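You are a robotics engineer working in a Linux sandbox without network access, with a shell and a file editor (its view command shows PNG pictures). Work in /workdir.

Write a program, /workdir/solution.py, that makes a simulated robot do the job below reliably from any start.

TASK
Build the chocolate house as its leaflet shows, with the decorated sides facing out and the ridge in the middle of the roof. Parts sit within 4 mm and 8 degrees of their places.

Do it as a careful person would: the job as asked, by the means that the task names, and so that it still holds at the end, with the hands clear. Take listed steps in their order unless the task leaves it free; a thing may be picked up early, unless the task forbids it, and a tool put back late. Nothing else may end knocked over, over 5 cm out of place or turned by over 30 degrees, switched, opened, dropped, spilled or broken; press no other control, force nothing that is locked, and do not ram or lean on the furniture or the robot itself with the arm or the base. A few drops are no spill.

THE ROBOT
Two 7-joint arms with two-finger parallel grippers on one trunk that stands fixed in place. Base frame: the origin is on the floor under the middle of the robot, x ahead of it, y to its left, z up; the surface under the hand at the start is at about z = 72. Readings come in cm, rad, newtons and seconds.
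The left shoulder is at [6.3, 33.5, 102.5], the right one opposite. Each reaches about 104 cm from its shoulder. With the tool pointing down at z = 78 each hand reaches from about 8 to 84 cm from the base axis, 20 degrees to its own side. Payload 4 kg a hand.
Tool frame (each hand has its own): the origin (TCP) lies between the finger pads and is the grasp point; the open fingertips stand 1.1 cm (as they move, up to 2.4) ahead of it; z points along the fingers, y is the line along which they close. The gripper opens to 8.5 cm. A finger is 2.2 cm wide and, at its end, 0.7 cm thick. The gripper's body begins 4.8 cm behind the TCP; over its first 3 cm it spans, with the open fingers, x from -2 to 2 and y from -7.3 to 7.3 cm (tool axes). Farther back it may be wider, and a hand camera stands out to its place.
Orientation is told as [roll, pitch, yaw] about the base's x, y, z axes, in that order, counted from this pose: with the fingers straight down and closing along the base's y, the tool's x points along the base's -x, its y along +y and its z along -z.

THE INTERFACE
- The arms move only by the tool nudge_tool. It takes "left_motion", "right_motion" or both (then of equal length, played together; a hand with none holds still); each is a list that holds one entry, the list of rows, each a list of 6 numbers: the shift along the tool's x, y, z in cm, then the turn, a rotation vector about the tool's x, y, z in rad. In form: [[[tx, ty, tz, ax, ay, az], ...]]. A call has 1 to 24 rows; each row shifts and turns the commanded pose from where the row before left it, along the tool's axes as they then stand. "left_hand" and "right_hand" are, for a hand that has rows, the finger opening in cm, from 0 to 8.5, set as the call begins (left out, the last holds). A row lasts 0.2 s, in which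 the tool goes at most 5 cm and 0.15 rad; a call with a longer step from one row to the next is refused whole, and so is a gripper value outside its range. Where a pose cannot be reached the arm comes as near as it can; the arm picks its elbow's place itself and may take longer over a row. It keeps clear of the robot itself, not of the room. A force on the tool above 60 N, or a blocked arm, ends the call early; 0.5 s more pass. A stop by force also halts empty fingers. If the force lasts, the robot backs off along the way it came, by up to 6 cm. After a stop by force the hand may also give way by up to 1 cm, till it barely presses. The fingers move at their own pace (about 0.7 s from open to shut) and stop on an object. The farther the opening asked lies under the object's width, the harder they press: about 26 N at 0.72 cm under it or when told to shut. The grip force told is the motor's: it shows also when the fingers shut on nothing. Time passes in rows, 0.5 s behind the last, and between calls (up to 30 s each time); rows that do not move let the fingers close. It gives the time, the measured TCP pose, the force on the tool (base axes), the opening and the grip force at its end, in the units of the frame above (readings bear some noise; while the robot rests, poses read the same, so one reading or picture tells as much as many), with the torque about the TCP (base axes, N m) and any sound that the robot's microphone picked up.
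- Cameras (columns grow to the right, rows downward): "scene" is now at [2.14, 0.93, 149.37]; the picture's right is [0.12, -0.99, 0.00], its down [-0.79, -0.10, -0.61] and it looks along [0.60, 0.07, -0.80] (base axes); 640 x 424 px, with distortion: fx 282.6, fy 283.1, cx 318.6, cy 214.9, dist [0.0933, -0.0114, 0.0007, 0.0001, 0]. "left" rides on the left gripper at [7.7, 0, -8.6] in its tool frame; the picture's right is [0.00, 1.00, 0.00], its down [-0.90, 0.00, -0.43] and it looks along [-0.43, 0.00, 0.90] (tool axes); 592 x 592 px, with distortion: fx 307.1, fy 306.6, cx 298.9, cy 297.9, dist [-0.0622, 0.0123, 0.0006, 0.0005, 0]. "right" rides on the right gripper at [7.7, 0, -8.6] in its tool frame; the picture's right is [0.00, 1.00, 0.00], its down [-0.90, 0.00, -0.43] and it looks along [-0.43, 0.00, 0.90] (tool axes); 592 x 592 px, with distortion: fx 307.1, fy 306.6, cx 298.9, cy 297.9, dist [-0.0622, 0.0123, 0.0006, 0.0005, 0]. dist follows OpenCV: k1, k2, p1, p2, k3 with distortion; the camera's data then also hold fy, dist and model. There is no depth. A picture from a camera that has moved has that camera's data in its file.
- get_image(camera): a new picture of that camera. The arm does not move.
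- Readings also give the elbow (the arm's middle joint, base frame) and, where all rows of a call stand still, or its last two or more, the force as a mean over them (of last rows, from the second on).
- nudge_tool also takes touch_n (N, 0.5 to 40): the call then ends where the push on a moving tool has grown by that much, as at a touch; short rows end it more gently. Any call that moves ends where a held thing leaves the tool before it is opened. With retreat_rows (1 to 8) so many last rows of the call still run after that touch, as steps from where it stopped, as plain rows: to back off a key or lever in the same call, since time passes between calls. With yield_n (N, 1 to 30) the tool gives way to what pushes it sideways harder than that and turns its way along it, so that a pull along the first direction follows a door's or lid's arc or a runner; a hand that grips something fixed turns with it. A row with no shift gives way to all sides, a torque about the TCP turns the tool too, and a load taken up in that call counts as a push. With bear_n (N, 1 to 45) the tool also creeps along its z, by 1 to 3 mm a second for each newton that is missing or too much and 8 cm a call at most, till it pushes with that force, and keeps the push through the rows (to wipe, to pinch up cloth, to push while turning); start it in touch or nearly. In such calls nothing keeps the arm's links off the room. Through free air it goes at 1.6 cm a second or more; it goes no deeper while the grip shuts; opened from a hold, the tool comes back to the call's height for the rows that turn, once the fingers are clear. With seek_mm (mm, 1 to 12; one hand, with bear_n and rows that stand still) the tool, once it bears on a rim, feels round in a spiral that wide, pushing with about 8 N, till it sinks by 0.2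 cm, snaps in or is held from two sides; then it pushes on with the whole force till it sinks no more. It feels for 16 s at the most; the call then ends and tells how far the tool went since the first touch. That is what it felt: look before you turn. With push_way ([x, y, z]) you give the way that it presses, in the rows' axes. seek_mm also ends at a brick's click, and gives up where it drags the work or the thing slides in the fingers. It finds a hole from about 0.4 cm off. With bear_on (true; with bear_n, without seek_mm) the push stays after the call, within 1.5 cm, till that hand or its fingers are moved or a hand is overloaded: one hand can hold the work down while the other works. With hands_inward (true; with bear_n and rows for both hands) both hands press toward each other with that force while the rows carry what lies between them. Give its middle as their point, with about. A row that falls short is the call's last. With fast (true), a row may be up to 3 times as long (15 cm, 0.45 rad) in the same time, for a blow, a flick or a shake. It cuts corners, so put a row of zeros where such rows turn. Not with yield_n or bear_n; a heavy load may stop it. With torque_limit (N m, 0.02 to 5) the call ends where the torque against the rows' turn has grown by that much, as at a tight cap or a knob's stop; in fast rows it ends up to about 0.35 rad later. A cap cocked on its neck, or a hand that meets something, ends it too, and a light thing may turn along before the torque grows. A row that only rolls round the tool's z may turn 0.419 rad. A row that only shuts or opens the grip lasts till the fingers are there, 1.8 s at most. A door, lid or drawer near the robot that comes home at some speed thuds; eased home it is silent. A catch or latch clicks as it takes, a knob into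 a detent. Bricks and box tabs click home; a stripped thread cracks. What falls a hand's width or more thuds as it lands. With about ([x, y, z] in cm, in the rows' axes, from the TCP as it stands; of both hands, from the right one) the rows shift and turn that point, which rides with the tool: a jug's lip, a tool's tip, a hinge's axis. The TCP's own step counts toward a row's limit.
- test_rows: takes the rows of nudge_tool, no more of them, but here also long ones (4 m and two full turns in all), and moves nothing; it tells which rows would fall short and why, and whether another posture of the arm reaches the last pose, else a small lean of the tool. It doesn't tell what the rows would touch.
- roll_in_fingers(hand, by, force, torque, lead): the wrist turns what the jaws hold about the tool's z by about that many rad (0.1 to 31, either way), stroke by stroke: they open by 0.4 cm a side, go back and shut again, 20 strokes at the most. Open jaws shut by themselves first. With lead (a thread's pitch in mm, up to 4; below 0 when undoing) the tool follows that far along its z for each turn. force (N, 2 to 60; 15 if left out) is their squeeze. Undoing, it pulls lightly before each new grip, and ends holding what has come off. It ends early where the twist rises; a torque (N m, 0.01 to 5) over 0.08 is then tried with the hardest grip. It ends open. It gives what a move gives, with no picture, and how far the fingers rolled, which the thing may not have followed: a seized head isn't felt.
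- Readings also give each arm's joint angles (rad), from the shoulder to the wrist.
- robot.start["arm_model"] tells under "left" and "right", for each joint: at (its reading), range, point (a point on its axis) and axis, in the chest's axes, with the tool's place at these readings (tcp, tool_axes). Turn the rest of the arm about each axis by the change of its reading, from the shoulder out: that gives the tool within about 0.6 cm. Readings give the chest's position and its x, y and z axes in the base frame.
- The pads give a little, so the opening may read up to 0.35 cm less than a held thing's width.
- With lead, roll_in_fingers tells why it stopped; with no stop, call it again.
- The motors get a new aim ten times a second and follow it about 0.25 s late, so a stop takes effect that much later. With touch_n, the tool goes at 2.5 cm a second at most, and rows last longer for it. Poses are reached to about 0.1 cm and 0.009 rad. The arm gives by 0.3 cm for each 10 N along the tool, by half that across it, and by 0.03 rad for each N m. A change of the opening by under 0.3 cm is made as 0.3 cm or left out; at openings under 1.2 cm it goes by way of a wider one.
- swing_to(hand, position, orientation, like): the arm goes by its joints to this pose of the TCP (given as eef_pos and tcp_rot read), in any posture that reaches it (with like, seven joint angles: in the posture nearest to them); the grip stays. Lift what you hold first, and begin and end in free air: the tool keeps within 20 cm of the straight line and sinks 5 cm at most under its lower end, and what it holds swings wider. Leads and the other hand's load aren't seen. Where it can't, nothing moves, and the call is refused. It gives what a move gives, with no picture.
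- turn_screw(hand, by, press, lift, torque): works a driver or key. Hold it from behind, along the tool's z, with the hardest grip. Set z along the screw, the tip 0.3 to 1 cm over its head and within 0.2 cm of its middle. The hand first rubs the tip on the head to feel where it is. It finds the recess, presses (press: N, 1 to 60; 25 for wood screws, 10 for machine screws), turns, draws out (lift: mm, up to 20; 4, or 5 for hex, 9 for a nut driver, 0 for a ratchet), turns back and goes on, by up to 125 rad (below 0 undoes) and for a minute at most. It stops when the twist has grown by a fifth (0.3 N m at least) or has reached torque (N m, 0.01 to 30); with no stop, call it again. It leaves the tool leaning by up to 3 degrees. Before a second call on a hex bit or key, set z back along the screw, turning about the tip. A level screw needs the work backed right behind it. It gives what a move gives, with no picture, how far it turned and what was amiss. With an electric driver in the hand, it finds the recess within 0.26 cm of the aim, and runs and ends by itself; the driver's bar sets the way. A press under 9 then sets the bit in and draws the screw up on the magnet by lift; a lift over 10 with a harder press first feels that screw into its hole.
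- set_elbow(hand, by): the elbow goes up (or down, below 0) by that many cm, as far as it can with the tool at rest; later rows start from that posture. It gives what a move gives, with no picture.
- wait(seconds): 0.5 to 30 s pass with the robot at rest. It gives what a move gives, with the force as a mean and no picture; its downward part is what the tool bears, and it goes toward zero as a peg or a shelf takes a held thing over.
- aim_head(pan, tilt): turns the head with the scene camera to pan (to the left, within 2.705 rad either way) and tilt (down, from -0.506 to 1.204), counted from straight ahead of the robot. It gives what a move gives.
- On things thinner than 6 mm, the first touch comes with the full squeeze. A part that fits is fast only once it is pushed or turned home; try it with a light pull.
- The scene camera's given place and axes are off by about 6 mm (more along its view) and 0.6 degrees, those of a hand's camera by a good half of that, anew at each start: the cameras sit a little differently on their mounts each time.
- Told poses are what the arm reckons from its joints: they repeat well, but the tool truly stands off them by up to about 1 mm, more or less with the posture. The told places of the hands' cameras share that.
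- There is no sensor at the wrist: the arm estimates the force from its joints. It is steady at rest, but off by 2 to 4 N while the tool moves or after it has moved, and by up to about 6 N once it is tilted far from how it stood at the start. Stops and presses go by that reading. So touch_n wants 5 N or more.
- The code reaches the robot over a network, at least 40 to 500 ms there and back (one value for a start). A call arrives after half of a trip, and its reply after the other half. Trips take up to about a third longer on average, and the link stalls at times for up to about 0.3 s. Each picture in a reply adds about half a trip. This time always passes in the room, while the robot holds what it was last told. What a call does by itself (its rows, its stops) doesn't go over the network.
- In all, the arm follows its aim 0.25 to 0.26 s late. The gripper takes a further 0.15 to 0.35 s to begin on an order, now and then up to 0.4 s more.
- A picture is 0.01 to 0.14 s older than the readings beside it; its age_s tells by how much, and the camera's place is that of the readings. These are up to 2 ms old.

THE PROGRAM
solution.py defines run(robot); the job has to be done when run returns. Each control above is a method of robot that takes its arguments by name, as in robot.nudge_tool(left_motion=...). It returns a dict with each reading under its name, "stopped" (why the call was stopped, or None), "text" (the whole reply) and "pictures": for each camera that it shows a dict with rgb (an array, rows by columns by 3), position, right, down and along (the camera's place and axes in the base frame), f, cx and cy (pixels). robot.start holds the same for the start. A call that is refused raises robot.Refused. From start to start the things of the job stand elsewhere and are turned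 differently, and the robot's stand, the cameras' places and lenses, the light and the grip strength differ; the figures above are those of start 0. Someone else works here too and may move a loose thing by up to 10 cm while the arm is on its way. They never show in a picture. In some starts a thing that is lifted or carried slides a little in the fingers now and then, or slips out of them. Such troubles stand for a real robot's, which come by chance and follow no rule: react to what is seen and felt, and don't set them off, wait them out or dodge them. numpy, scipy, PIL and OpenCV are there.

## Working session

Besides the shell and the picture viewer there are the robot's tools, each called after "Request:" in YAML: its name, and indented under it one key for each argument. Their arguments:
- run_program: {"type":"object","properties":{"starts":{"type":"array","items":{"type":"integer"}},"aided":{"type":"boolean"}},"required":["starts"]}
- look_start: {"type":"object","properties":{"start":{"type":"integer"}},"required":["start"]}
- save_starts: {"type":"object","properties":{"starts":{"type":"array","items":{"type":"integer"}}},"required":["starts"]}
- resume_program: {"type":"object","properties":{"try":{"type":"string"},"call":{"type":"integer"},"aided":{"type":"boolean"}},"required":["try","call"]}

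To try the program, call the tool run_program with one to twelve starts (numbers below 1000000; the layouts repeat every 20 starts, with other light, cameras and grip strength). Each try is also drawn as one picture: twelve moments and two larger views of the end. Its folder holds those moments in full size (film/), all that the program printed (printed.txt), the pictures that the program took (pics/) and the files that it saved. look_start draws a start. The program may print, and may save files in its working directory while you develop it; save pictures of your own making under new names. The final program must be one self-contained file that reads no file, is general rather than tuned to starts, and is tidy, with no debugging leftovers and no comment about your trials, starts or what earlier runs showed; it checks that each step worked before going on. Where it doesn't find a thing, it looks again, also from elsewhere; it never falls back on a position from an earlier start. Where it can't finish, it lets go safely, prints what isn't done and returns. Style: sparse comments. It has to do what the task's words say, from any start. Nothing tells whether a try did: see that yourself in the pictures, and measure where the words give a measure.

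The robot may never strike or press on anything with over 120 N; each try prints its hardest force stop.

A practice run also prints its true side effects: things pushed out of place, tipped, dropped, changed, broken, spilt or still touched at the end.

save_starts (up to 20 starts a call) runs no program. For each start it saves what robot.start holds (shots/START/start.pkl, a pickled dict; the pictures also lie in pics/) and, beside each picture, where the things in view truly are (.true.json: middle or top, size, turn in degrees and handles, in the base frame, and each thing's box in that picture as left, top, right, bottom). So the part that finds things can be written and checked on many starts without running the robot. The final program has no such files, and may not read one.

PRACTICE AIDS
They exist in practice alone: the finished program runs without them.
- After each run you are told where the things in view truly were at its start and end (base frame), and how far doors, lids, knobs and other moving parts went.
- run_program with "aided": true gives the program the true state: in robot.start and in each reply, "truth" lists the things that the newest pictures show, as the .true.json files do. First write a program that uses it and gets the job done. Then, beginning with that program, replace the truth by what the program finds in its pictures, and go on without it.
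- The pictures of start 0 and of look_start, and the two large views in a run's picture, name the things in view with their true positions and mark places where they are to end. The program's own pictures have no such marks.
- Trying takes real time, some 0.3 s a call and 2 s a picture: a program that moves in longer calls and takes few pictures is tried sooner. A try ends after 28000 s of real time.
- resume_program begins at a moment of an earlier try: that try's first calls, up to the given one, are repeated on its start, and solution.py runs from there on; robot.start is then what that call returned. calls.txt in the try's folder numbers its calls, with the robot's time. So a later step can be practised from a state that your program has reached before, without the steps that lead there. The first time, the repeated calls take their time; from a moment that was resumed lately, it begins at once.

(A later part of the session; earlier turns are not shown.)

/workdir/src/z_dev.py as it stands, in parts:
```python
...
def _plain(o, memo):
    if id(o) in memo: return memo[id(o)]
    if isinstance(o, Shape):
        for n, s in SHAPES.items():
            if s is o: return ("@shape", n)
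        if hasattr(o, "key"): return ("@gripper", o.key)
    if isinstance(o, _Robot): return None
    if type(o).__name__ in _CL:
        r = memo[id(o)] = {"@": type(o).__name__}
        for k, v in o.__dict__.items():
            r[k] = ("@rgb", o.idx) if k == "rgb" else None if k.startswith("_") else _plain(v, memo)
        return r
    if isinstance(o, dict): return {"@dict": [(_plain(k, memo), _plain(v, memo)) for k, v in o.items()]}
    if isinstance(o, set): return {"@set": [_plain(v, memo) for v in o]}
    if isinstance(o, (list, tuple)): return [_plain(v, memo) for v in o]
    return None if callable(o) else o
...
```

```bash
cd /workdir && sed -i 's/if isinstance(o, _Robot): return None/if isinstance(o, (_Robot, Colours)): return None/' src/z_dev.py && ./mk.sh && cat src/e_build.py
```

```text
2010 solution.py

# ---------------------------------------------------------------- getting about

class Robot:
    """The two arms and the things that they know of."""

    def __init__(self, robot):
        self.robot = robot
        self.arms = left, right = Arm(robot, "left"), Arm(robot, "right")
        left.other, right.other = right, left
        self.things = []
        for name in ("base", "roof holder", "wall holder", "leaflet", "ridge"):
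            thing = Thing(name, spot(55, 0, z=TABLE_Z), berth=1.5 * (name == "leaflet"))
            thing.lost = True
            self.things += [thing] + [Thing(part, spot(x, y), thing) for part, x, y in STOCK.get(name, [])]
        self.base = self.things[0]

    def room(self):
        return [t for t in self.things if not t.lost and not t.root.lost]

    def obstacles(self, arm, with_other=True):
        return [t for t in self.room() if t is not arm.held] + [arm.other.hand, *arm.other.links] * with_other

    def travel(self, arm, goal, q, opening=None):
        way = route(arm, goal, q, self.obstacles(arm), opening)
        for mover in (arm.other, arm, arm.other):
            if way is None and self.park(mover):
                way = route(arm, goal, q, self.obstacles(arm), opening)
        if way is None:
            raise Trouble(f"there is no clear way for the {arm.side} arm")
        poses, joints = way
        if not near(arm.pose, poses[0], 0.5, 2) and not arm.move(poses[0], step=2.0):
            raise Trouble(f"the {arm.side} arm met something")
        if not arm.move(poses[1:], opening=opening):
            raise Trouble(f"the {arm.side} arm met something")
        if not near(arm.pose, poses[-1], 0.8, 3) or (not arm.held and abs(arm.joints - joints).max() > 0.6):
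            arm.swing(poses[-1], joints)
        if not near(arm.pose, poses[-1], 0.8, 3):
            raise Trouble(f"the {arm.side} arm fell short")
        if not near(poses[-1], goal, 0.1, 1):
            self.creep(arm, goal)

    def approach(self, arm, T, q, opening=None, height=0.0):
        """Travels to free air near the pose."""
        others = self.obstacles(arm, arm.other.held is not None)
        for goal, joints in exits(arm, T, arm.solve(T, q)[0][0], others, 2.5, opening, height):
            return self.travel(arm, goal, joints, opening)
        raise Trouble(f"the {arm.side} hand cannot get to its work")

    def creep(self, arm, poses):
        start = arm.pose
        if not arm.move(poses, step=0.5, touch_n=9):
            arm.move(between(arm.pose, start, int(apart(arm.pose, start)[0] / 2) + 1)[0], step=0.5)
            raise Trouble(f"the {arm.side} hand touched something")

    def park(self, arm):
        """Takes the arm out to its side, with a part no farther than the table goes; returns whether it moved."""
        goal, q = arm.parked, arm.PARKED
        if arm.held:
            goal = frame(arm.pose[:3, :3], (self.base.middle[0] - 8, self.base.middle[1] + 18 * arm.outward, TABLE_Z + 22))
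            q = arm.solve(goal, arm.joints)[0][0]
        way = None if near(arm.pose, goal, 3, 10) else route(arm, goal, q, self.obstacles(arm))
        return way is not None and arm.move(way[0][0], step=2.0) and arm.move(way[0][1:])

    def clear_view(self):
        for arm in self.arms + self.arms[:1]:
            if not arm.held:
                self.park(arm)

    def watch(self, arm, ghost, merit, elevations, keep_off=(), aside=-99):
        """Brings the arm's camera to where it would see most of the ghost, weighing directions by their merit.
        Its wrist stays so far to its own side. Returns whether there was such a place."""
        target = apply(ghost.pose, ghost.shape.centre * (1, 1, 0.5))
        obstacles = self.obstacles(arm) + list(keep_off)
        scene = [t for t in self.obstacles(arm.other, False) if not near(t.pose, ghost.pose, 0.1, 1)] + [*keep_off[:1], ghost]

        def worth(T, q, cost):
            way = apply(T, arm.camera[:3, 3]) - target
            return merit(unit(way)) / norm(way) / (1 + 0.15 * cost + 0.05 * norm(q - arm.joints))

        def seen(T):
            camera = copy(arm.lens)
            camera.told, camera.bodies = T @ arm.camera, [(gripper(8.5), T)]
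            return 5 + len(Edges(camera, [ghost], scene).pixels)

        def free(T, q, _):
            bodies = arm.bodies(T, q, 8.5)
            return ((apply(T, -20 * Z) - target)[1] * arm.outward > aside
                    and clearance(bodies, [], 10) >= 10 and clearance(bodies, obstacles, 4) >= 4)

        views = sorted(viewpoints(arm, target, (27, 34, 41), elevations), key=lambda view: -worth(*view))
        views = [(arm.pose, arm.joints, -1)] * (arm.width > 8) + views
        best = [(seen(T) * worth(T, q, cost), T, q) for T, q, cost in islice((v for v in views if free(*v)), 60)]
        for _, T, q in sorted(best, key=lambda b: -b[0])[:6]:
            if T is not arm.pose and route(arm, T, q, self.obstacles(arm), 8.5):
                self.travel(arm, T, q, 8.5)
            if near(arm.pose, T, 1, 4):
                return True
        return False


# ---------------------------------------------------------------- finding and measuring

def level(node):
    """Puts a board's model flat on the table."""
    T = node.local
    node.local = spot(T[0, 3], T[1, 3], np.degrees(np.arctan2(T[1, 0], T[0, 0])),
                      TABLE_Z - (node.shape.low[2] if node.shape else 0))


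def enough(thing):
    """The share of a thing's edges that has to show; those of the pale leaflet are faint."""
    return 0.45 if thing.name == "leaflet" else 0.6


class Surveyor(Robot):
    """Keeps the models of the things where the things are."""

    def __init__(self, robot):
        super().__init__(robot)
        self.head = Thing("mount", np.eye(4))
        self.seen, self.outset = set(), None

    def overview(self, pan=0.05):
        self.robot.aim_head(pan=pan, tilt=0.92)
        return Picture(self.robot.get_image(camera="scene")["pictures"]["scene"], self.head, self.arms[0].both())

    def locate(self, thing, pictures, reach):
        """Searches the pictures for a thing within reach of where it was, and puts its model at the likeliest pose.
        Returns the share of its edges that show there."""
        group = [t for t in self.things if t.rides_on(thing) and (t is thing or not t.lost)]
        scene = [t for t in self.room() if t not in group]
        boards = [t for t in scene if t.name in ("base", *STOCK)]
        part, was = thing.name in PINCHES, thing.pose
        dropped = part and thing in self.seen
        step = 1.2 if part else 2.5
        places = thing.middle[:2] + list(product(np.arange(-(reach // step), reach // step + 1) * step, repeat=2))
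        places = np.c_[places, np.full(len(places), TABLE_Z)]
        for board in boards * dropped:
            places[(abs(apply(inv(board.pose), places)) < board.shape.high)[:, :2].all(1), 2] = board.pose[2, 3]
        moves = np.tile(np.eye(4), (len(places), 1, 1))
        moves[:, :3, 3] = places
        groups = [moves @ turn("z", yaw) @ T for T in postures(thing.shape, dropped) for yaw in range(0, 360, 15)]
        sway = spread((0.6, 0.6, 0.5), (9, 9, 6)) if dropped else spread((step / 2, step / 2, 0), (0, 0, 6))
        views, bodies = [Colours(p, scene) for p in pictures], [(t.shape, inv(was) @ t.pose) for t in group]
        if dropped:
            groups += [T[None] for T in (was, *niches(thing, self.base, scene))]
        if dropped and self.outset:
            views[0].discount(self.outset)
        found = scan(views, bodies, groups, sway)

        def judge(T):
            self.place(thing, T)
            free = {thing: spread(0.4, 5)} if dropped else {thing.root: spread((0.5, 0.5, 0), (0, 0, 2))}
            edges = share(fit(pictures, group, scene + group, free, list(free)))
            lifted = raised(thing.pose, 0.5 + TAB * (thing.pose[2, 2] > 0.9))
            if dropped and len(pictures) > 1 and clearance([(thing.shape, lifted)], boards, 0.1) <= 0:
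                edges /= 2
            score = rating(views, bodies, thing.pose) * edges ** 2
            return (score, edges, thing.pose) if score > 0 else (0, 0, was)

        likely = [T for score, T in found[:6] if score > max(0, 0.6 * found[0][0])] + [was] * dropped
        best = max([(0, 0, was)] + [judge(T) for T in likely], key=first)
        if dropped and best[0]:
            best = max([best] + [judge(best[2] @ flipped(thing.name, axis)) for axis in "xyz"], key=first)
        self.place(thing, best[2])
        return best[1]

    def place(self, thing, pose):
        if thing.name in PINCHES:
            thing.set_down(pose)
        else:
            thing.local = pose

    def find(self, thing):
        """Looks for a lost thing with the head, then with a hand from one side after another.
        A part that has fallen must show in three pictures of a hand."""
        fallen = thing.name in PINCHES and thing in self.seen
        was = raised(thing.pose, fallen * min(0, TABLE_Z + 4 - thing.middle[2]))
        for pan, reach in ((0.05, 22), (0.25, 8), (-0.15, 48)) if thing in self.seen else ((0.05, 48), (-0.15, 48)):
            self.clear_view()
            self.place(thing, was)
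            edges, pictures = self.locate(thing, [self.overview(pan)], reach), []
            for looks_left in range(5, -1, -1):
                if edges > enough(thing) and len(pictures) >= 3 * fallen:
                    thing.lost = False
                    self.seen.update(t for t in self.things if t.rides_on(thing))
                    return self.settle(thing, pictures) if fallen else None
                if edges < 0.4:
                    self.place(thing, was)
                if looks_left:
                    pictures = pictures[-2:] + self.look_at(thing, pictures)
                    edges = self.locate(thing, pictures, 5 if edges > 0.5 else 16) if pictures else 0
        self.place(thing, was)
        raise Stuck(f"the {thing.name} is not to be found")

    def look_at(self, thing, earlier):
        """A picture of the thing by the nearer free hand, from another side than the earlier ones."""
        def merit(direction):
            fresh = min([norm(direction - unit(p.pose[:3, 3] - thing.middle)) for p in earlier] + [0.8])
            return fresh ** 2 * (1.5 - (thing.name == "tree") * direction @ thing.pose[:3, 2])

        for arm in sorted(self.arms, key=lambda arm: abs(arm.points[1, 1] - thing.middle[1])):
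            if not arm.held and self.watch(arm, Thing(thing.name, thing.pose), merit, (45, 60, 75)):
                return [arm.picture()]
        return []

    def settle(self, part, pictures):
        """Refines the pose of a fallen part, a tree's by the corners of its trunk, and rests it on what is under it."""
        if part.name == "roof slab" and not grooves_in_front(pictures, part, self.room()):
            part.set_down(part.pose @ flipped(part.name, "z"))
        start, best = part.pose, (-1, None)
        for spin in range(0, 90, 9) if part.name == "tree" else [0]:
            part.set_down(start @ turn("z", spin))
            hits = fit(pictures, [part], self.room(), {part: spread(0.2, 3)})[part][0]
            best = max(best, (hits, part.pose), key=first)
        others = [t for t in self.room() if t is not part]
        clear = [height for height in np.arange(-0.3, 0.35, 0.04)
                 if clearance([(part.shape, raised(best[1], height + 0.04))], others, 0.1) > 0.02]
        part.set_down(raised(best[1], clear[0] if clear and clear[0] > -0.3 else 0))

    def measure(self, pictures, board, reach, depth=0.12):
        """Fits the board with all on it, as the first picture's arm reckons; raises Trouble if it has moved."""
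        things = [t for t in self.room() if t.rides_on(board)]
        level(board)
        free = {board: spread((reach, reach, depth), (0.25, 0.25, 4 * reach)), **{p.slack: spread(0.2, 0.35) for p in pictures[1:]}}
        start, was, fits = [node.local for node in free], board.local, []
        for searching in (False, True):
            for picture, node, local in zip(pictures, free, start):
                node.local = local
                if searching:
                    fit([picture], things, self.room(), {node: free[node]}, [node], (5, 3))
            found = fit(pictures, things, self.room(), free)
            fits.append((share(found) - 0.01 * searching, [node.local for node in free]))
        edges, locals_ = max(fits, key=first)
        for node, local in zip(free, locals_):
            node.local = local
        if edges < 0.68 and board.shape:
            fitted, board.local = board.local, was
            again = self.locate(board, pictures, 13)
            if again < edges + 0.1:
                board.local = fitted
            edges = max(edges, again)
        if edges < 0.5:
            board.local, (board if board.shape else things[0]).lost = was, True
            raise Trouble(f"the {things[0].name} is not where it was")
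        if not near(board.local, was, 2.2, 8):
            raise Trouble(f"the {things[0].name} has moved")

    def review(self):
        """Checks with the head whether anything stands elsewhere now."""
        self.clear_view()
        picture = self.overview()
        for root in {t.root: None for t in self.room() if t.root.name != "hand"}:
            things, was = [t for t in self.room() if t.rides_on(root)], root.local
            found = fit([picture], things, self.room(), {root: spread((0.7, 0.7, 0), (0, 0, 2))}, [root])
            if share(found) < enough(root) - 0.05:
                root.local = was
                (root if root.shape else things[0]).lost = sum(total for _, total in found.values()) > 40

    def calibrate(self, arm):
        """Finds how the hand's camera sits on its mount, from pictures of the base with the wrist rolled."""
        centre = self.base.pose[:3, 3]
        ahead = unit(unit((centre - arm.points[1]) * (1, 1, 0)) * 0.4 - Z)
        across = unit(np.cross(ahead, Z))
        T = frame(np.array([np.cross(across, ahead), across, ahead]).T, centre - 19 * ahead)
        T = min((T, T @ turn("z", 180)), key=lambda T: abs(arm.solve(T)[0][0, 6]))
        pictures, seen_from = [], []
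        for roll in (-75, 0, 75):
            goal = T @ turn("z", roll)
            self.travel(arm, goal, arm.solve(goal)[0][0], 8.5)
            pictures.append(arm.picture())
            if len(pictures) == 1:
                self.locate(self.base, pictures, 6)
            self.measure(pictures[-1:], self.base, 0.6, 0.7)
            seen_from.append(inv(self.base.pose) @ pictures[-1].pose)
        spreads = np.r_[spread((0.4, 0.4, 0.6), 0.5), spread((2, 2, 0.06), (0.3, 0.3, 5))]
        level(self.base)

        def errors(x):
            mount, base = twist(x[:6] * spreads[:6]), self.base.pose @ twist(x[6:] * spreads[6:])
            return np.concatenate([x] + [untwist(inv(p.told @ mount) @ base @ S) / spread(0.04, 0.1)
                                         for p, S in zip(pictures, seen_from)])
< truncated lines 285-298 >
...       if share(fit([picture], [self.base], self.room(), {self.head: spread(0.6, 0.7)}, [self.head])) < 0.6:
            self.head.local = np.eye(4)
        correction = picture.pose @ inv(before)
        for root in {t.root for t in self.room()} - {self.base}:
            root.local = correction @ root.local
            level(root)
        self.outset = Colours(picture, self.room())

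    def check_hold(self, arm, pictures):
        """Measures how the part lies in the fingers; returns whether it has slid."""
        pads = arm.held.parent
        was = pads.local
        close, *wide = (spread((by, 0.05, by), (0.05, degrees, 0.05)) for by, degrees in ((0.07, 0.8), (0.3, 2), (0.7, 7), (0.5, 25)))
        if refit(pictures, arm.held, pads, self.room(), close, wide) < 0.35:
            pads.local = was
        return not near(was, pads.local, 0.3, 3)


# ---------------------------------------------------------------- building

def sits(part, pose, rest):
    """Whether the part at that pose is as near to rest as the task asks. A tree's spin doesn't show."""
    if pose is None:
        return False
    distance, degrees = apart(pose @ shift(*part.shape.centre), rest @ shift(*part.shape.centre))
    if part.name == "tree":
        degrees = np.degrees(norm(pose[:3, 2] - rest[:3, 2]))
    return distance < (0.28 if part.name == "ridge" else 0.4) and degrees < 6


class Builder(Surveyor):
    # Offsets (along, across, degrees) at which a part is offered to its slot. A tree can spin unseen in the fingers.
    OFFERS = [(0, 0, 0), (0.16, 0, 0), (-0.16, 0, 0), (0, 0.13, 0), (0, -0.13, 0), (0, 0, 0), (0.3, 0, 0), (-0.3, 0, 0)]
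    SPINS = [(0, 0, 0), (0, 0, 0), (0, 0, 4), (0, 0, -4), (0.1, 0, 0), (-0.1, 0, 0), (0, 0.1, 0), (0, -0.1, 0), (0, 0, 8), (0, 0, -8)]

    def __init__(self, robot):
        super().__init__(robot)
        self.built = {}

    def take(self, plan):
        arm, part, grip = plan.arm, plan.part, plan.grip
        giver = arm.other if plan.meeting else None

        def tool():
            return part.pose @ turn("x", plan.lean) @ grip.pose

        def look(reach):
            pictures = [giver.picture(), arm.picture()] if giver else [arm.picture()]
            if giver:
                self.check_hold(giver, pictures)
            else:
                self.measure(pictures, part.root, reach)
            return pictures

        def close_in(poses):
            try:
                self.creep(arm, poses)
            except Trouble:
                part.lost |= not giver
                raise

        if giver:
            self.travel(giver, *plan.meeting)
        elif (part.middle - arm.other.pose[:3, 3])[1] * arm.outward < 12:
            self.park(arm.other)
        part.tried += [tool()[:3, 2]] * part.loose
        opening = min(8.5, round(grip.opening + 0.25 * abs(plan.lean), 1))
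        self.approach(arm, tool() @ grip.away, plan.pick_q, opening, 0 if giver else 8)
        if plan.seat and not giver:
            self.post_watcher(plan)
        aside = self.leaning(part, grip, look(0.6))
        if aside:
            arm.set_fingers(min(8.5, round(opening + 2.2 * aside, 1)))
        arm.move(between(arm.pose, tool() @ grip.away, 2)[0], step=2.0)
        close_in([tool() @ grip.away] + [tool()] * (not part.loose and not giver))
        if part.loose or giver:
            look(0.35)
            close_in([tool() @ grip.away, tool()])
        elif not aside:
            look(0.25)
        if not near(arm.pose, tool(), 1.0, 5):
            raise Trouble(f"the {part.name} has moved")
        if not near(arm.pose, tool(), 0.2, 1.2):
            arm.move(tool(), step=0.5)
        arm.set_fingers(0.0)
        if abs(arm.width - grip.width) > 0.35:
            self.release(arm, grip)
            part.lost = not giver
            raise Trouble(f"the fingers missed the {part.name}")
        up = Z if part.loose else part.pose[:3, 2] - np.radians(plan.lean) * part.pose[:3, 1]
        part.local = part.local @ turn("x", plan.lean)
        if giver:
            giver.let_go()
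        self.clasp(arm, part, grip)
        if giver:
            self.release(giver, giver.grip)
        else:
            arm.move(shift(*1.5 * up) @ arm.pose, step=0.6)

    def leaning(self, part, grip, pictures):
        """How far a part in a holder leans toward a finger, if that matters. Closing fingers set it upright."""
        seen = self.seen_at(part, pictures) if part.root.name in STOCK else None
        aside = 0.0 if seen is None else abs((inv(part.pose @ grip.pose) @ seen @ grip.pose)[1, 3])
        return float(aside) if aside > 0.3 else 0.0

    def clasp(self, arm, part, grip):
        """The part rides with the hand from now on, squared by the pads."""
        pads = Thing("pads", shift(z=fingertip(grip.width) - 1.2), arm.hand)
        ideal = inv(grip.pose)
        off = untwist(inv(pads.pose) @ part.pose @ inv(ideal) @ pads.local) * (1, 0, 1, 0, 1, 0)
        part.parent, part.local = pads, twist(off) @ inv(pads.local) @ ideal
        arm.held, arm.grip, part.tried = part, grip, []

    def release(self, arm, grip):
        if arm.held:
            arm.let_go()
        arm.set_fingers(grip.opening)
        arm.move(arm.pose @ grip.away, step=0.6)

    def post_watcher(self, plan):
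        """Brings the other hand's camera to where it will see the part over its seat."""
        arm = plan.arm
        end = plan.seat.hover @ (inv(arm.load[1]) if arm.held else plan.grip.pose)
        poses, joints = sweep(arm, arm.pose, arm.joints, raised(end, 6), plan.put_q)
        keep_off = [ghost for T, q in [(end, plan.put_q), *zip(poses[::-5], joints[::-5])]
                    for ghost in ghosts(arm.bodies(T, q, plan.grip.opening))]
        plan.watched = self.watch(arm.other, Thing(plan.part.name, plan.seat.hover),
                                  lambda direction: 0.1 + min(0.7, abs(direction @ end[:3, 1])), (25, 36, 47), keep_off, 14)
        if not plan.watched:
            self.park(arm.other)

    def put(self, plan):
        arm, part, seat = plan.arm, plan.part, plan.seat

        def tool(pose):
            return pose @ inv(part.pose) @ arm.pose

        def look(reach):
            pictures = [arm.picture(), arm.other.picture() if plan.watched else self.overview()]
            self.measure(pictures, seat.board, reach)
            return pictures

        def check_grip(reach):
            if self.check_hold(arm, look(reach)) and Plan(arm, part, [seat], self.room()).cost == np.inf:
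                raise Trouble(f"the {part.name} has slid in the fingers")

        def home():
            sunk = apply(part.pose, part.shape.centre)[2] - apply(seat.pose, part.shape.centre)[2] < 0.35
            return sunk and (part.name == "tree" or near(part.pose, seat.pose, 0.6, 4.5))

        def lower(offset):
            arm.move(tool(raised(seat.pose, 0.0 if seat.slotted else 0.08) @ offset), step=0.2, touch_n=6)
            return home()

        def insert(offset):
            """A part that meets the slot's rim can give way in the fingers unfelt; that must still show once it is lifted."""
            above, hold = arm.pose, part.parent.local
            if not lower(offset):
                return False
            self.check_hold(arm, look(0.25))
            if home():
                return True
            arm.move(above, step=0.5)
            part.parent.local = hold
            return not self.check_hold(arm, look(0.25)) and lower(offset)

        def offer(offset):
            for _ in range(3):
                check_grip(0.25)
                close = near(part.pose, seat.hover @ offset, 0.3, 1.5)
                arm.move(tool(seat.hover @ offset), step=0.5)
                if close:
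                    break
            above, inside = arm.pose, False
            try:
                inside = insert(offset)
            finally:
                if not inside:
                    arm.move(above, step=0.5)
            return inside

        self.approach(arm, tool(seat.entry), plan.put_q, height=2.5)
        if not plan.watched:
            self.post_watcher(plan)
        check_grip(0.6)
        self.creep(arm, [tool(seat.entry), tool(seat.hover)])
        if not any(offer(spot(*offset)) for offset in (self.SPINS if part.name == "tree" else self.OFFERS)):
            if part.name == "tree":
                part.local = part.local @ turn("z", 18)
            raise Trouble(f"the {part.name} does not go in")
        self.release(arm, arm.grip)
        part.parent, part.local = seat.board, seat.rest
        if seat.place is not None:
            self.built[seat.place] = part
        self.check_seated([part], look(0.25))

    def seen_at(self, part, pictures):
        """Where the pictures show the part; None if not near where it should be."""
        local = part.local
        agrees = refit(pictures, part, part, self.room(), spread(0.06, 1), [spread(0.25, 3), spread(0.5, 8)])
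        pose, part.local = part.pose, local
        return pose if agrees > 0.35 else None

    def check_seated(self, parts, pictures):
        """Counts a part as lost if it seems out of place in the pictures, and then in new ones that are aimed at it."""
        for part in [part for part in parts if not sits(part, self.seen_at(part, pictures), part.pose)]:
            pose = self.seen_at(part, self.close_look(part) or pictures)
            if not sits(part, pose, part.pose):
                self.built = {place: t for place, t in self.built.items() if t is not part}
                part.set_down(part.pose if pose is None else pose)
                part.lost = True
                raise Trouble(f"the {part.name} does not sit right")

    def close_look(self, thing):
        self.clear_view()
        pictures = self.look_at(thing, [])
        pictures += self.look_at(thing, pictures)
        if pictures:
            self.measure(pictures, thing.root, 0.6)
        return pictures

    def adopt(self, part):
        """Counts a part that has been found anew as built if it sits in its place."""
        for place in self.open_places():
            for seat in seats(self.base, place) if PLACES[place][0] == part.name else []:
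                if part.loose and sits(part, part.pose, self.base.pose @ seat.rest):
                    part.parent, part.local, self.built[place] = self.base, seat.rest, part

    def best_plan(self, arms, part, choices):
        return min((Plan(arm, part, choices, self.room()) for arm in arms), key=lambda plan: plan.cost)

    def plan_for(self, arms, part, choices):
        """The best plan to get the part to one of the seats, if need be by way of a holder's slot."""
        plan = self.best_plan(arms, part, choices)
        if plan.cost < 8:
            return plan
        others = [t for t in self.room() if t is not part]
        stages = spare_seats(part, self.room())
        for seat in stages:
            seat.cost += min(Plan(arm, Thing(part.name, seat.rest, seat.board), choices, others).cost for arm in self.arms)
        return self.best_plan(arms, part, choices + [seat for seat in stages if seat.cost < np.inf])

    def choose(self, places):
        """The plan for the next part of a step. A part that is held or has fallen goes first."""
        parts = [t for t in self.room() if t.name == PLACES[places[0]][0] and t not in self.built.values()]
        choices = [seat for place in places for seat in seats(self.base, place)]
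        for arm in self.arms:
            if arm.held:
                choices = [seat for place in places for seat in seats(self.base, place, (0, -3.5, 3.5))]
                plan = self.plan_for([arm], arm.held, choices)
                return plan if plan.cost < 25 else self.plan_for([arm.other], arm.held, choices)
        for part in parts:
            if part.loose:
                plan = self.plan_for(self.arms, part, choices)
                return plan if plan.cost < 25 else self.best_plan(self.arms, part, [])
        plans = {(i, k): self.best_plan(self.arms, part, seats(self.base, place))
                 for i, part in enumerate(parts) for k, place in enumerate(places)}

        def total(key):
            rest = plans.get((1 - key[0], 1 - key[1]))
            return plans[key].cost + (0.9 * min(rest.cost, 50) if rest else 0)

        plan = plans[min(plans, key=total)]
        return plan if plan.cost < np.inf else min((self.plan_for(self.arms, t, choices) for t in parts), key=lambda p: p.cost)

    def open_places(self):
        return [place for place in range(len(PLACES)) if place not in self.built]

    def advance(self):
        """Does the next thing that is needed; returns whether the house is finished."""
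        for thing in self.things:
            if thing.lost:
                self.find(thing)
                self.adopt(thing)
        if not all(arm.calibrated for arm in self.arms):
            for arm in self.arms:
                if not arm.calibrated:
                    self.calibrate(arm)
            self.calibrate_head()
        places = self.open_places()
        if not places:
            return self.inspect()
        plan = self.choose([place for place in places if PLACES[place][0] == PLACES[places[0]][0]])
        if plan.cost == np.inf:
            plan.part.lost = plan.part.loose
            raise Trouble(f"there is no grip for the {plan.part.name}")
        if not plan.arm.held:
            self.take(plan)
        if plan.seat:
            self.put(plan)
        return False

    def inspect(self):
        pictures = self.close_look(self.base)
        if pictures:
            self.check_seated(list(self.built.values()), pictures)
        return True

    def build(self):
        tries, trouble = Counter(), None
        while True:
            stage = len(self.built)
            tries[stage] += 1
            if tries[stage] > 12:
                raise Stuck(trouble or "no try brought it further")
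            try:
                if trouble and tries[stage] % 3 == 0:
                    self.review()
                if self.advance():
                    return
            except Trouble as cause:
                trouble = cause

    def stand_down(self):
        """Lowers what a hand still holds till it rests, lets it go, and takes the hands away."""
        for arm in self.arms:
            with suppress(Trouble):
                if arm.held:
                    height = apply(arm.held.pose, arm.held.shape.corners)[:, 2].min() - TABLE_Z
                    arm.move(raised(arm.pose, -height), step=0.4, touch_n=6)
                    self.release(arm, arm.grip)
        self.clear_view()


def run(robot):
    builder = Builder(robot)
    try:
        builder.build()
    except (Stuck, robot.Refused) as cause:
        missing = [PLACES[place][0] for place in builder.open_places()]
        print(f"Not finished: {cause}. Not in place: {', '.join(missing) or 'none that is known'}.")
    finally:
        builder.stand_down()
```

Request:
run_program:
  starts: [312,315,302,309]
  aided: true

```text
start 312: the program ran to its end; ended at 1083 s after 457 calls; force stops 0; side effects: none; picture: runs/022_start312/film.png
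truly, at the start (base frame, cm): chocolate house base middle [60.2, 3.8, 72.8], turned -103.0 degrees; chocolate gable middle [65.1, -18.4, 78.0], turned -77.0 degrees; chocolate gable middle [58.2, -20.0, 78.0], turned -77.0 degrees; chocolate wall middle [51.4, -21.6, 75.6], turned -77.0 degrees; chocolate wall middle [44.6, -23.2, 75.6], turned -77.0 degrees; chocolate door middle [53.1, 23.6, 75.3], turned -83.0 degrees; chocolate tree middle [46.1, 22.2, 76.4], turned -83.0 degrees; chocolate tree middle [41.4, 29.4, 76.4], turned -83.0 degrees; chocolate fence middle [52.1, 31.5, 74.7], turned -83.0 degrees; chocolate fence middle [46.9, 30.8, 74.7], turned -83.0 degrees; chocolate roof slab middle [65.0, 29.9, 76.2], turned -83.0 degrees; chocolate roof slab middle [58.6, 29.1, 76.2], turned -83.0 degrees; chocolate ridge middle [43.7, 4.3, 74.2], turned 7.0 degrees; wall holder middle [54.8, -20.8, 72.8], turned -77.0 degrees; roof holder middle [53.9, 28.5, 72.8], turned -83.0 degrees
truly, at the end (base frame, cm): chocolate house base middle [60.2, 3.8, 72.8], turned -103.0 degrees; chocolate gable middle [66.8, 2.3, 78.0], turned 77.0 degrees; chocolate gable middle [57.6, 4.4, 78.0], turned -103.0 degrees; chocolate wall middle [61.2, -0.7, 75.6], turned -13.0 degrees; chocolate door middle [56.5, 4.7, 75.3], turned -103.0 degrees; chocolate tree middle [55.9, -3.6, 76.4], turned -103.0 degrees; chocolate tree middle [59.5, 12.4, 76.4], turned -13.0 degrees; chocolate fence middle [52.4, 0.3, 74.7], turned -103.0 degrees; chocolate fence middle [54.7, 10.4, 74.7], turned -103.0 degrees; chocolate roof slab middle [61.7, 0.9, 80.7], turned -13.0 degrees; chocolate roof slab middle [62.8, 5.9, 80.7], turned 167.0 degrees; chocolate ridge middle [62.2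, 3.4, 84.8], turned 77.0 degrees; wide stock bag middle [52.0, 61.0, 76.0], turned 86.0 degrees; roof holder middle [53.9, 28.5, 72.8], turned -83.0 degrees
TILT wall -8.0; [47] leans wall 0.79; TILT gable -8.0; BLIND; [114] take: the right hand touched something
TILT gable -8.0; [168] leans gable 1.36; TILT roof slab -8.0; [274] take: the left hand touched something
DEV built 12 calls 457 pics 154 sim 1083s real 1089s cpu 248s

start 315: the program ran to its end; ended at 1234 s after 480 calls; force stops 0; side effects: none; picture: runs/022_start315/film.png
truly, at the start (base frame, cm): chocolate house base middle [62.5, -4.3, 72.8], turned 5.0 degrees; chocolate gable middle [80.4, -29.0, 78.0], turned -89.0 degrees; chocolate gable middle [73.4, -29.1, 78.0], turned -89.0 degrees; chocolate wall middle [66.4, -29.2, 75.6], turned -89.0 degrees; chocolate wall middle [59.4, -29.3, 75.6], turned -89.0 degrees; chocolate door middle [59.9, 14.9, 75.3], turned -80.0 degrees; chocolate tree middle [53.0, 13.3, 76.4], turned -80.0 degrees; chocolate tree middle [47.9, 20.2, 76.4], turned -80.0 degrees; chocolate fence middle [58.5, 22.8, 74.7], turned -80.0 degrees; chocolate fence middle [53.3, 21.9, 74.7], turned -80.0 degrees; chocolate roof slab middle [71.5, 21.9, 76.2], turned -80.0 degrees; chocolate roof slab middle [65.1, 20.8, 76.2], turned -80.0 degrees; chocolate ridge middle [44.0, -20.2, 74.2], turned -178.0 degrees; roof holder middle [60.4, 19.9, 72.8], turned -80.0 degrees; wall holder middle [69.9, -29.2, 72.8], turned -89.0 degrees
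truly, at the end (base frame, cm): chocolate house base middle [62.5, -4.3, 72.8], turned 5.0 degrees; chocolate wall middle [58.2, -2.6, 75.6], turned -85.0 degrees; chocolate tree middle [70.9, -6.3, 76.4], turned 95.0 degrees; chocolate tree middle [54.5, -7.6, 76.4], turned 95.0 degrees; chocolate fence middle [57.9, -11.6, 74.7], turned -175.0 degrees; chocolate fence middle [68.3, -10.8, 74.7], turned 5.0 degrees; chocolate roof slab middle [59.8, -2.5, 80.7], turned -85.0 degrees; chocolate ridge middle [62.4, -2.3, 84.8], turned -175.0 degrees; wide stock bag middle [57.0, 51.0, 76.0], turned 86.0 degrees; tub lid middle [52.0, 75.5, 77.4], turned 127.0 degrees; green tea sachet middle [55.5, 66.9, 72.3], turned 111.0 degrees; food tub middle [52.0, 75.5, 74.6], turned 127.0 degrees
TILT wall -8.0; [47] leans wall 0.79; TILT gable 8.0; [109] leans gable 1.39; [173] slid door [ 0.44  0.09 -0.07] [-0.  -1.8 -0. ]
[173] put: the door has slid in the fingers
[178] slid door [-0.36 -0.01  0.36] [-0.   0.6 -0. ]
TILT roof slab -8.0; BLIND; TILT roof slab 8.0; [276] leans roof slab 0.77; [285] slid roof slab [-0.04  0.02  0.66] [-0.  -0.3  0. ]
[392] travel: the fence slipped out of the fingers
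DEV built 12 calls 480 pics 156 sim 1234s real 1179s cpu 243s

start 302: the program ran to its end; ended at 899 s after 434 calls; force stops 0; side effects: none; picture: runs/022_start302/film.png
truly, at the start (base frame, cm): chocolate house base middle [49.0, 3.6, 72.8], turned 108.0 degrees; chocolate gable middle [58.7, -22.2, 78.0], turned -92.0 degrees; chocolate gable middle [51.7, -22.0, 78.0], turned -92.0 degrees; chocolate wall middle [44.7, -21.8, 75.6], turned -92.0 degrees; chocolate wall middle [37.7, -21.6, 75.6], turned -92.0 degrees; chocolate door middle [43.6, 24.1, 75.3], turned -92.0 degrees; chocolate tree middle [36.5, 23.9, 76.4], turned -92.0 degrees; chocolate tree middle [33.1, 31.8, 76.4], turned -92.0 degrees; chocolate fence middle [43.9, 32.1, 74.7], turned -92.0 degrees; chocolate fence middle [38.7, 32.3, 74.7], turned -92.0 degrees; chocolate roof slab middle [56.4, 28.5, 76.2], turned -92.0 degrees; chocolate roof slab middle [49.9, 28.7, 76.2], turned -92.0 degrees; chocolate ridge middle [30.8, -14.6, 74.2], turned 176.0 degrees; chocolate house leaflet middle [74.4, 30.3, 85.3], turned -92.0 degrees; roof holder middle [45.2, 28.9, 72.8], turned -92.0 degrees; wall holder middle [48.2, -21.9, 72.8], turned -92.0 degrees
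truly, at the end (base frame, cm): chocolate house base middle [49.0, 3.6, 72.8], turned 108.0 degrees; chocolate gable middle [51.6, 4.5, 78.0], turned 108.0 degrees; chocolate gable middle [42.7, 1.5, 78.0], turned -72.0 degrees; chocolate wall middle [48.5, -1.0, 75.6], turned 18.0 degrees; chocolate tree middle [54.1, -3.4, 76.4], turned -162.0 degrees; chocolate tree middle [48.9, 12.3, 76.4], turned 18.0 degrees; chocolate fence middle [53.9, 10.8, 74.7], turned 109.0 degrees; chocolate fence middle [57.2, 0.9, 74.7], turned -71.0 degrees; chocolate roof slab middle [46.4, 5.5, 80.7], turned -162.0 degrees; chocolate roof slab middle [48.0, 0.6, 80.7], turned 18.0 degrees; chocolate ridge middle [47.3, 3.1, 84.8], turned 108.0 degrees; wide stock bag middle [42.0, 61.0, 76.0], turned 86.0 degrees; roof holder middle [45.1, 28.9, 72.8], turned -92.0 degrees; wall holder middle [48.2, -21.9, 72.8], turned -92.0 degrees; green tea sachet middle [40.6, 76.9, 72.3], turned 111.0 degrees
TILT wall -8.0; BLIND; [49] take: the right hand touched something
TILT gable 8.0; [154] leans gable 1.49; TILT roof slab -8.0; BLIND; [246] take: the left hand touched something
DEV built 12 calls 434 pics 150 sim 899s real 973s cpu 235s

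start 309: the program ran to its end; ended at 879 s after 414 calls; force stops 0; side effects: none; picture: runs/022_start309/film.png
truly, at the start (base frame, cm): chocolate house base middle [46.1, 6.9, 72.8], turned 86.0 degrees; chocolate gable middle [52.3, -14.2, 78.0], turned -62.0 degrees; chocolate gable middle [46.1, -17.5, 78.0], turned -62.0 degrees; chocolate wall middle [39.9, -20.8, 75.6], turned -62.0 degrees; chocolate wall middle [33.7, -24.1, 75.6], turned -62.0 degrees; chocolate door middle [40.6, 27.6, 75.3], turned -85.0 degrees; chocolate tree middle [33.6, 26.6, 76.4], turned -85.0 degrees; chocolate tree middle [29.2, 33.9, 76.4], turned -85.0 degrees; chocolate fence middle [39.9, 35.6, 74.7], turned -85.0 degrees; chocolate fence middle [34.7, 35.1, 74.7], turned -85.0 degrees; chocolate roof slab middle [52.8, 33.6, 76.2], turned -85.0 degrees; chocolate roof slab middle [46.3, 33.0, 76.2], turned -85.0 degrees; chocolate ridge middle [27.8, 6.4, 74.2], turned -31.0 degrees; chocolate house leaflet middle [71.7, 30.0, 85.3], turned -83.0 degrees; roof holder middle [41.6, 32.5, 72.8], turned -85.0 degrees; wall holder middle [43.0, -19.1, 72.8], turned -62.0 degrees
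truly, at the end (base frame, cm): chocolate house base middle [46.1, 7.0, 72.8], turned 86.0 degrees; chocolate gable middle [39.4, 7.4, 78.0], turned -94.0 degrees; chocolate gable middle [48.8, 6.8, 78.0], turned 86.0 degrees; chocolate wall middle [43.8, 2.9, 75.6], turned -4.0 degrees; chocolate tree middle [48.1, -1.4, 76.4], turned 176.0 degrees; chocolate tree middle [49.2, 14.9, 76.4], turned -4.0 degrees; chocolate fence middle [53.3, 11.6, 74.7], turned -94.0 degrees; chocolate fence middle [52.6, 1.3, 74.7], turned -94.0 degrees; chocolate roof slab middle [44.0, 4.5, 80.7], turned -4.0 degrees; chocolate roof slab middle [44.3, 9.7, 80.7], turned 176.0 degrees; chocolate ridge middle [44.2, 7.1, 84.8], turned 86.0 degrees; wide stock bag middle [37.0, 66.0, 76.0], turned 86.0 degrees; roof holder middle [41.6, 32.5, 72.8], turned -85.0 degrees; wall holder middle [42.9, -19.2, 72.8], turned -62.0 degrees
TILT wall 8.0; [71] leans wall 0.81; TILT gable -8.0; [109] leans gable 1.37; TILT roof slab -8.0; BLIND; TILT roof slab 8.0; [247] leans roof slab 0.72; DEV built 12 calls 414 pics 137 sim 879s real 910s cpu 201s
```

```bash
cd /workdir && cat m1.py | head -80; for s in 312 315 302 309; do echo == $s; grep -E "TILT|LEANING [^0]|LEANING 0\.[1-9]|TROUBLE|FOUND" runs/022_start$s/log.txt 2>/dev/null | cut -c1-200 || ls runs/022_start$s; done
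```

```text
from dv import *
D={74:"b 58.4 -5.9 72.8 115;g 60.8 -4.7 78 116;g 52.3 -8.8 78 -64;w 58.4 -10.6 75.6 25;w 54.7 -3.0 75.6 -154;d 61.8 -4.2 75.3 115;t 64.2 -12.2 76.4 -64;t 57.2 2.6 76.4 25;f 66.8 -7.6 74.7 -65;f 62.4 1.8 74.7 -64;s 57.7 -9.1 80.7 26;s 55.4 -4.4 80.7 -154;r 56.5 -6.8 84.8 -64",
75:"b 62.5 -4.3 72.8 5;g 62.8 -7.0 78 5;g 62.0 2.4 78 -175;w 58.2 -2.7 75.6 -85;w 66.5 -2.0 75.6 95;t 70.9 -6.2 76.4 95;t 54.6 -7.6 76.4 95;f 57.9 -11.6 74.7 -175;f 68.2 -10.8 74.7 5;s 65.0 -2.2 80.7 95;s 59.8 -2.5 80.7 -85;r 62.4 -2.3 84.8 -175",
76:"b 54.0 -13.7 72.8 89;g 47.3 -13.7 78 -91;g 56.7 -13.8 78 89;w 51.9 -17.9 75.6 -1;w 52.0 -9.5 75.6 179;d 57.8 -13.8 75.3 89;t 56.5 -22.0 76.4 -91;t 56.7 -5.6 76.4 -1;f 60.8 -19.0 74.7 -91;f 60.9 -8.6 74.7 90;s 52.0 -11.2 80.7 179;s 52.0 -16.3 80.7 -1;r 51.9 -13.7 84.8 -91",
77:"b 50.7 -2.8 72.8 -99;g 57.3 -3.9 78 81;g 48.0 -2.3 78 -100;w 52.0 -7.2 75.6 -9;d 46.9 -2.1 75.3 -99;t 46.8 -10.4 76.4 170;t 49.5 5.8 76.4 -9;f 44.7 3.5 74.7 -99;f 43.1 -6.8 74.7 81;s 53.1 -0.5 80.7 171;s 52.3 -5.7 80.7 -9;r 52.8 -3.1 84.8 81",
78:"b 48.8 0.1 72.8 -77;g 55.4 1.7 78 103;g 46.2 -0.5 78 -77;w 51.7 -3.5 75.6 13;d 45.1 -0.7 75.3 -77;t 48.2 -8.4 76.4 -167;t 44.4 7.6 76.4 13;f 43.3 -6.5 74.7 102;f 41.0 3.6 74.7 103;s 50.3 3.1 80.7 -167;s 51.4 -1.9 80.7 13;r 50.9 0.6 84.8 -77",
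79:"b 48.3 -8.2 72.8 -99;g 45.6 -7.8 78 -99;g 54.8 -9.2 78 81;w 49.6 -12.7 75.6 -9;d 44.5 -7.7 75.3 -99;t 44.4 -15.9 76.4 -99;t 46.9 0.3 76.4 -9;f 42.3 -2.0 74.7 81;f 40.6 -12.3 74.7 81;s 50.6 -6.0 80.7 171;s 49.8 -11.1 80.7 -9;r 50.1 -8.5 84.8 81",
80:"b 65.6 6.2 72.8 -98;g 62.9 6.6 78 -97;g 72.3 5.4 78 82;w 67.0 1.8 75.6 -8;d 61.8 6.8 75.3 -97;t 64.1 14.7 76.4 82;t 62.0 -1.6 76.4 172;f 59.4 12.3 74.7 -98;f 58.1 2.0 74.7 -97;s 67.3 3.4 80.7 -8;s 67.9 8.6 80.7 172;r 67.6 6.0 84.8 -98",
81:"b 49.7 3.3 72.8 -95;g 47.0 3.5 78 -95;g 56.4 2.6 78 85;w 51.3 -1.1 75.6 -5;d 45.9 3.7 75.3 -95;t 46.4 -4.6 76.4 175;t 47.9 11.7 76.4 -5;f 42.4 -1.2 74.7 85;f 43.3 9.1 74.7 84;s 51.9 5.7 80.7 175;s 51.5 0.5 80.7 -5;r 51.8 3.1 84.8 85",
82:"b 49.0 3.6 72.8 108;g 51.6 4.5 78 109;g 42.7 1.5 78 -72;w 48.5 -1.0 75.6 19;t 54.1 -3.3 76.4 -162;t 48.9 12.2 76.4 18;f 53.9 10.7 74.7 109;f 57.2 0.9 74.7 108;s 46.3 5.5 80.7 -162;s 47.9 0.6 80.7 18;r 47.1 3.0 84.8 108",
83:"b 48.9 -4.9 72.8 -90;g 46.2 -4.9 78 -90;g 55.6 -4.9 78 90;w 50.9 -0.7 75.6 -180;w 50.9 -9.1 75.6 0;d 45.1 -5.0 75.3 -90;t 46.4 -13.1 76.4 -180;t 46.2 3.3 76.4 1;f 42.0 -10.1 74.7 90;f 42.0 0.2 74.7 90;s 50.8 -2.3 80.7 -180;s 51.0 -7.5 80.7 0;r 51.0 -4.9 84.8 90"}
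N=dict(g='gable',w='wall',d='door',t='tree',f='fence',s='roof slab',r='ridge')
for s,t in D.items():
    L=[(x.split()[0],np.array(x.split()[1:],float)) for x in t.split(';')]
    B=spot(*L[0][1][:2],L[0][1][3],73.6);out=[]
    for n,v in L[1:]:
        n=N[n];dist,T=min(((norm(apply(B@T,SHAPES[n].centre)-v[:3]),B@T) for m,T in PLACES if m==n),key=first)
        per={'tree':90,'fence':180,'ridge':180}.get(n,360)
        a=(np.degrees(np.arctan2(T[1,0],T[0,0]))-v[3]+per/2)%per-per/2;out.append((dist,abs(a),n))
    print(s,len(out),'parts; worst %.2f cm (%s), %.0f deg'%(max(out)[0],max(out)[2],max(o[1] for o in out)))
== 312
[8 23s] FOUND base [62.16  3.48 72.83] [ 0.98 -0.22  0.  ] [0. 0. 1.] TRUE off [ 1.96 -0.32  0.03] yaw -103.0/-103 tilt 0/0
[10 27s] FOUND roof holder [55.59 28.49 72.8 ] [ 0.99  0.13 -0.  ] [ 0. -0.  1.] TRUE off [ 1.69 -0.01  0.  ] yaw -83.0/-83 tilt 0/0
[12 32s] FOUND wall holder [ 56.63 -21.5   72.8 ] [0.97 0.24 0.  ] [-0.  0.  1.] 
[14 36s] FOUND leaflet [90.17 25.84 85.25] [-1.   -0.06  0.  ] [0. 0. 1.] 
[16 39s] FOUND ridge [45.32  4.01 74.2 ] [ 0.12 -0.99 -0.  ] [-0. -0.  1.] TRUE off [ 1.62 -0.29 -0.  ] yaw 7.0/-173 tilt 0/0
[43 111s] TILT wall -8.0
[47 119s] LEANING 0.79 wall TRUE off [-0.38 -0.11 -0.01] yaw -77.0/-77 tilt 9/0
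[106 242s] TILT gable -8.0
[114 260s] TROUBLE in take the right hand touched something
[127 306s] FOUND gable [ 58.99 -19.73  77.82] [ 0.96  0.22 -0.16] [0.16 0.04 0.99] TRUE off [-0.01 -0.03 -0.18] yaw -77.0/-77 tilt 10/9
[164 392s] TILT gable -8.0
[168 402s] LEANING 1.36 gable TRUE off [-0.69 -0.24 -0.05] yaw -77.0/-77 tilt 9/0
[266 613s] TILT roof slab -8.0
[274 632s] TROUBLE in take the left hand touched something
[288 676s] FOUND roof slab [59.   29.07 76.15] [ 0.99  0.12 -0.12] [0.12 0.02 0.99] TRUE off [-0.   -0.03 -0.05] yaw -83.0/-83 tilt 7/7
== 315
[8 24s] FOUND base [64.17 -5.42 72.83] [-0.08  1.    0.  ] [ 0. -0.  1.] TRUE off [ 1.67 -1.12  0.03] yaw 5.0/4 tilt 0/0
[10 28s] FOUND roof holder [62.   19.07 72.8 ] [ 0.99  0.17 -0.  ] [ 0. -0.  1.] 
[12 33s] FOUND wall holder [ 71.54 -30.74  72.8 ] [ 1.    0.01 -0.  ] [ 0. -0.  1.] 
[14 36s] FOUND leaflet [98.27 12.41 85.25] [-0.99 -0.12  0.  ] [ 0. -0.  1.] 
[16 40s] FOUND ridge [ 45.13 -21.45  74.2 ] [-0.02  1.    0.  ] [ 0. -0.  1.] TRUE off [ 1.13 -1.25 -0.  ] yaw -178.0/1 tilt 0/0
[43 114s] TILT wall -8.0
[47 125s] LEANING 0.79 wall TRUE off [-0.39 -0.18 -0.07] yaw -89.0/-89 tilt 9/0
[105 240s] TILT gable 8.0
[109 249s] LEANING 1.39 gable TRUE off [ 0.79 -0.04 -0.11] yaw -89.0/-89 tilt 9/0
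[173 399s] TROUBLE in put the door has slid in the fingers
[231 539s] TILT roof slab -8.0
[271 633s] TILT roof slab 8.0
[276 647s] LEANING 0.77 roof slab TRUE off [ 0.39  0.18 -0.13] yaw -80.0/-80 tilt 7/0
[392 952s] TROUBLE in travel the fence slipped out of the fingers
[406 1007s] FOUND fence [60.28 16.53 73.86] [ 0.01 -0.01  1.  ] [-0.96  0.27  0.01] TRUE off [-0.02 -0.07 -0.04] yaw -105.0/-105 tilt 90/90
== 302
[7 18s] FOUND base [49.2   3.23 72.83] [-0.95 -0.31 -0.  ] [-0. -0.  1.] TRUE off [ 0.2  -0.37  0.03] yaw 108.0/108 tilt 0/0
[9 21s] FOUND roof holder [45.23 28.56 72.8 ] [ 1.   -0.04 -0.  ] [0. 0. 1.] TRUE off [ 0.03 -0.34  0.  ] yaw -92.0/-92 tilt 0/0
[11 25s] FOUND wall holder [ 48.24 -22.58  72.8 ] [ 1.   -0.03  0.  ] [-0.  0.  1.] TRUE off [ 0.04 -0.68  0.  ] yaw -92.0/-92 tilt 0/0
[13 28s] FOUND leaflet [75.14 29.49 85.25] [ 1.   -0.02  0.  ] [-0.  0.  1.] 
[15 31s] FOUND ridge [ 30.71 -15.09  74.2 ] [-0.07 -1.   -0.  ] [-0. -0.  1.] TRUE off [-0.09 -0.49 -0.  ] yaw 176.0/176 tilt 0/0
[42 93s] TILT wall -8.0
[49 106s] TROUBLE in take the right hand touched something
[64 156s] FOUND wall [ 38.04 -21.61  75.44] [ 0.98 -0.03 -0.17] [ 0.17 -0.    0.99] TRUE off [-0.06 -0.01 -0.16] yaw -92.0/-92 tilt 9/10
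[150 308s] TILT gable 8.0
[154 314s] LEANING 1.49 gable TRUE off [ 0.87 -0.22 -0.12] yaw -92.0/-92 tilt 9/0
[239 469s] TILT roof slab -8.0
[246 484s] TROUBLE in take the left hand touched something
[259 525s] FOUND roof slab [56.87 28.46 76.19] [ 0.99 -0.03 -0.13] [ 0.13 -0.    0.99] TRUE off [ 0.07 -0.04 -0.01] yaw -92.0/-92 tilt 7/7
== 309
[7 18s] FOUND base [47.49  6.63 72.83] [-1.    0.08 -0.  ] [-0.  0.  1.] TRUE off [ 1.39 -0.27  0.03] yaw 86.0/85 tilt 0/0
[9 21s] FOUND roof holder [43.02 32.46 72.8 ] [ 1.    0.08 -0.  ] [ 0. -0.  1.] TRUE off [ 1.42 -0.04  0.  ] yaw -85.0/-86 tilt 0/0
[11 25s] FOUND wall holder [ 43.94 -19.7   72.8 ] [0.89 0.46 0.  ] [-0. -0.  1.] TRUE off [ 0.94 -0.6   0.  ] yaw -62.0/-62 tilt 0/0
[13 29s] FOUND leaflet [74.77 29.54 85.25] [-1.   -0.09 -0.  ] [-0.  0.  1.] 
[15 31s] FOUND ridge [28.94  6.34 74.2 ] [-0.54 -0.84  0.  ] [0. 0. 1.] TRUE off [ 1.14 -0.06  0.  ] yaw -31.0/148 tilt 0/0
[67 141s] TILT wall 8.0
[71 148s] LEANING 0.81 wall TRUE off [ 0.31  0.22 -0.05] yaw -62.0/-62 tilt 9/0
[104 210s] TILT gable -8.0
[109 220s] LEANING 1.37 gable TRUE off [-0.76 -0.36 -0.08] yaw -62.0/-62 tilt 9/0
[201 411s] TILT roof slab -8.0
[240 490s] TILT roof slab 8.0
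[247 510s] LEANING 0.72 roof slab TRUE off [ 0.39  0.04 -0.09] yaw -85.0/-85 tilt 7/0
```

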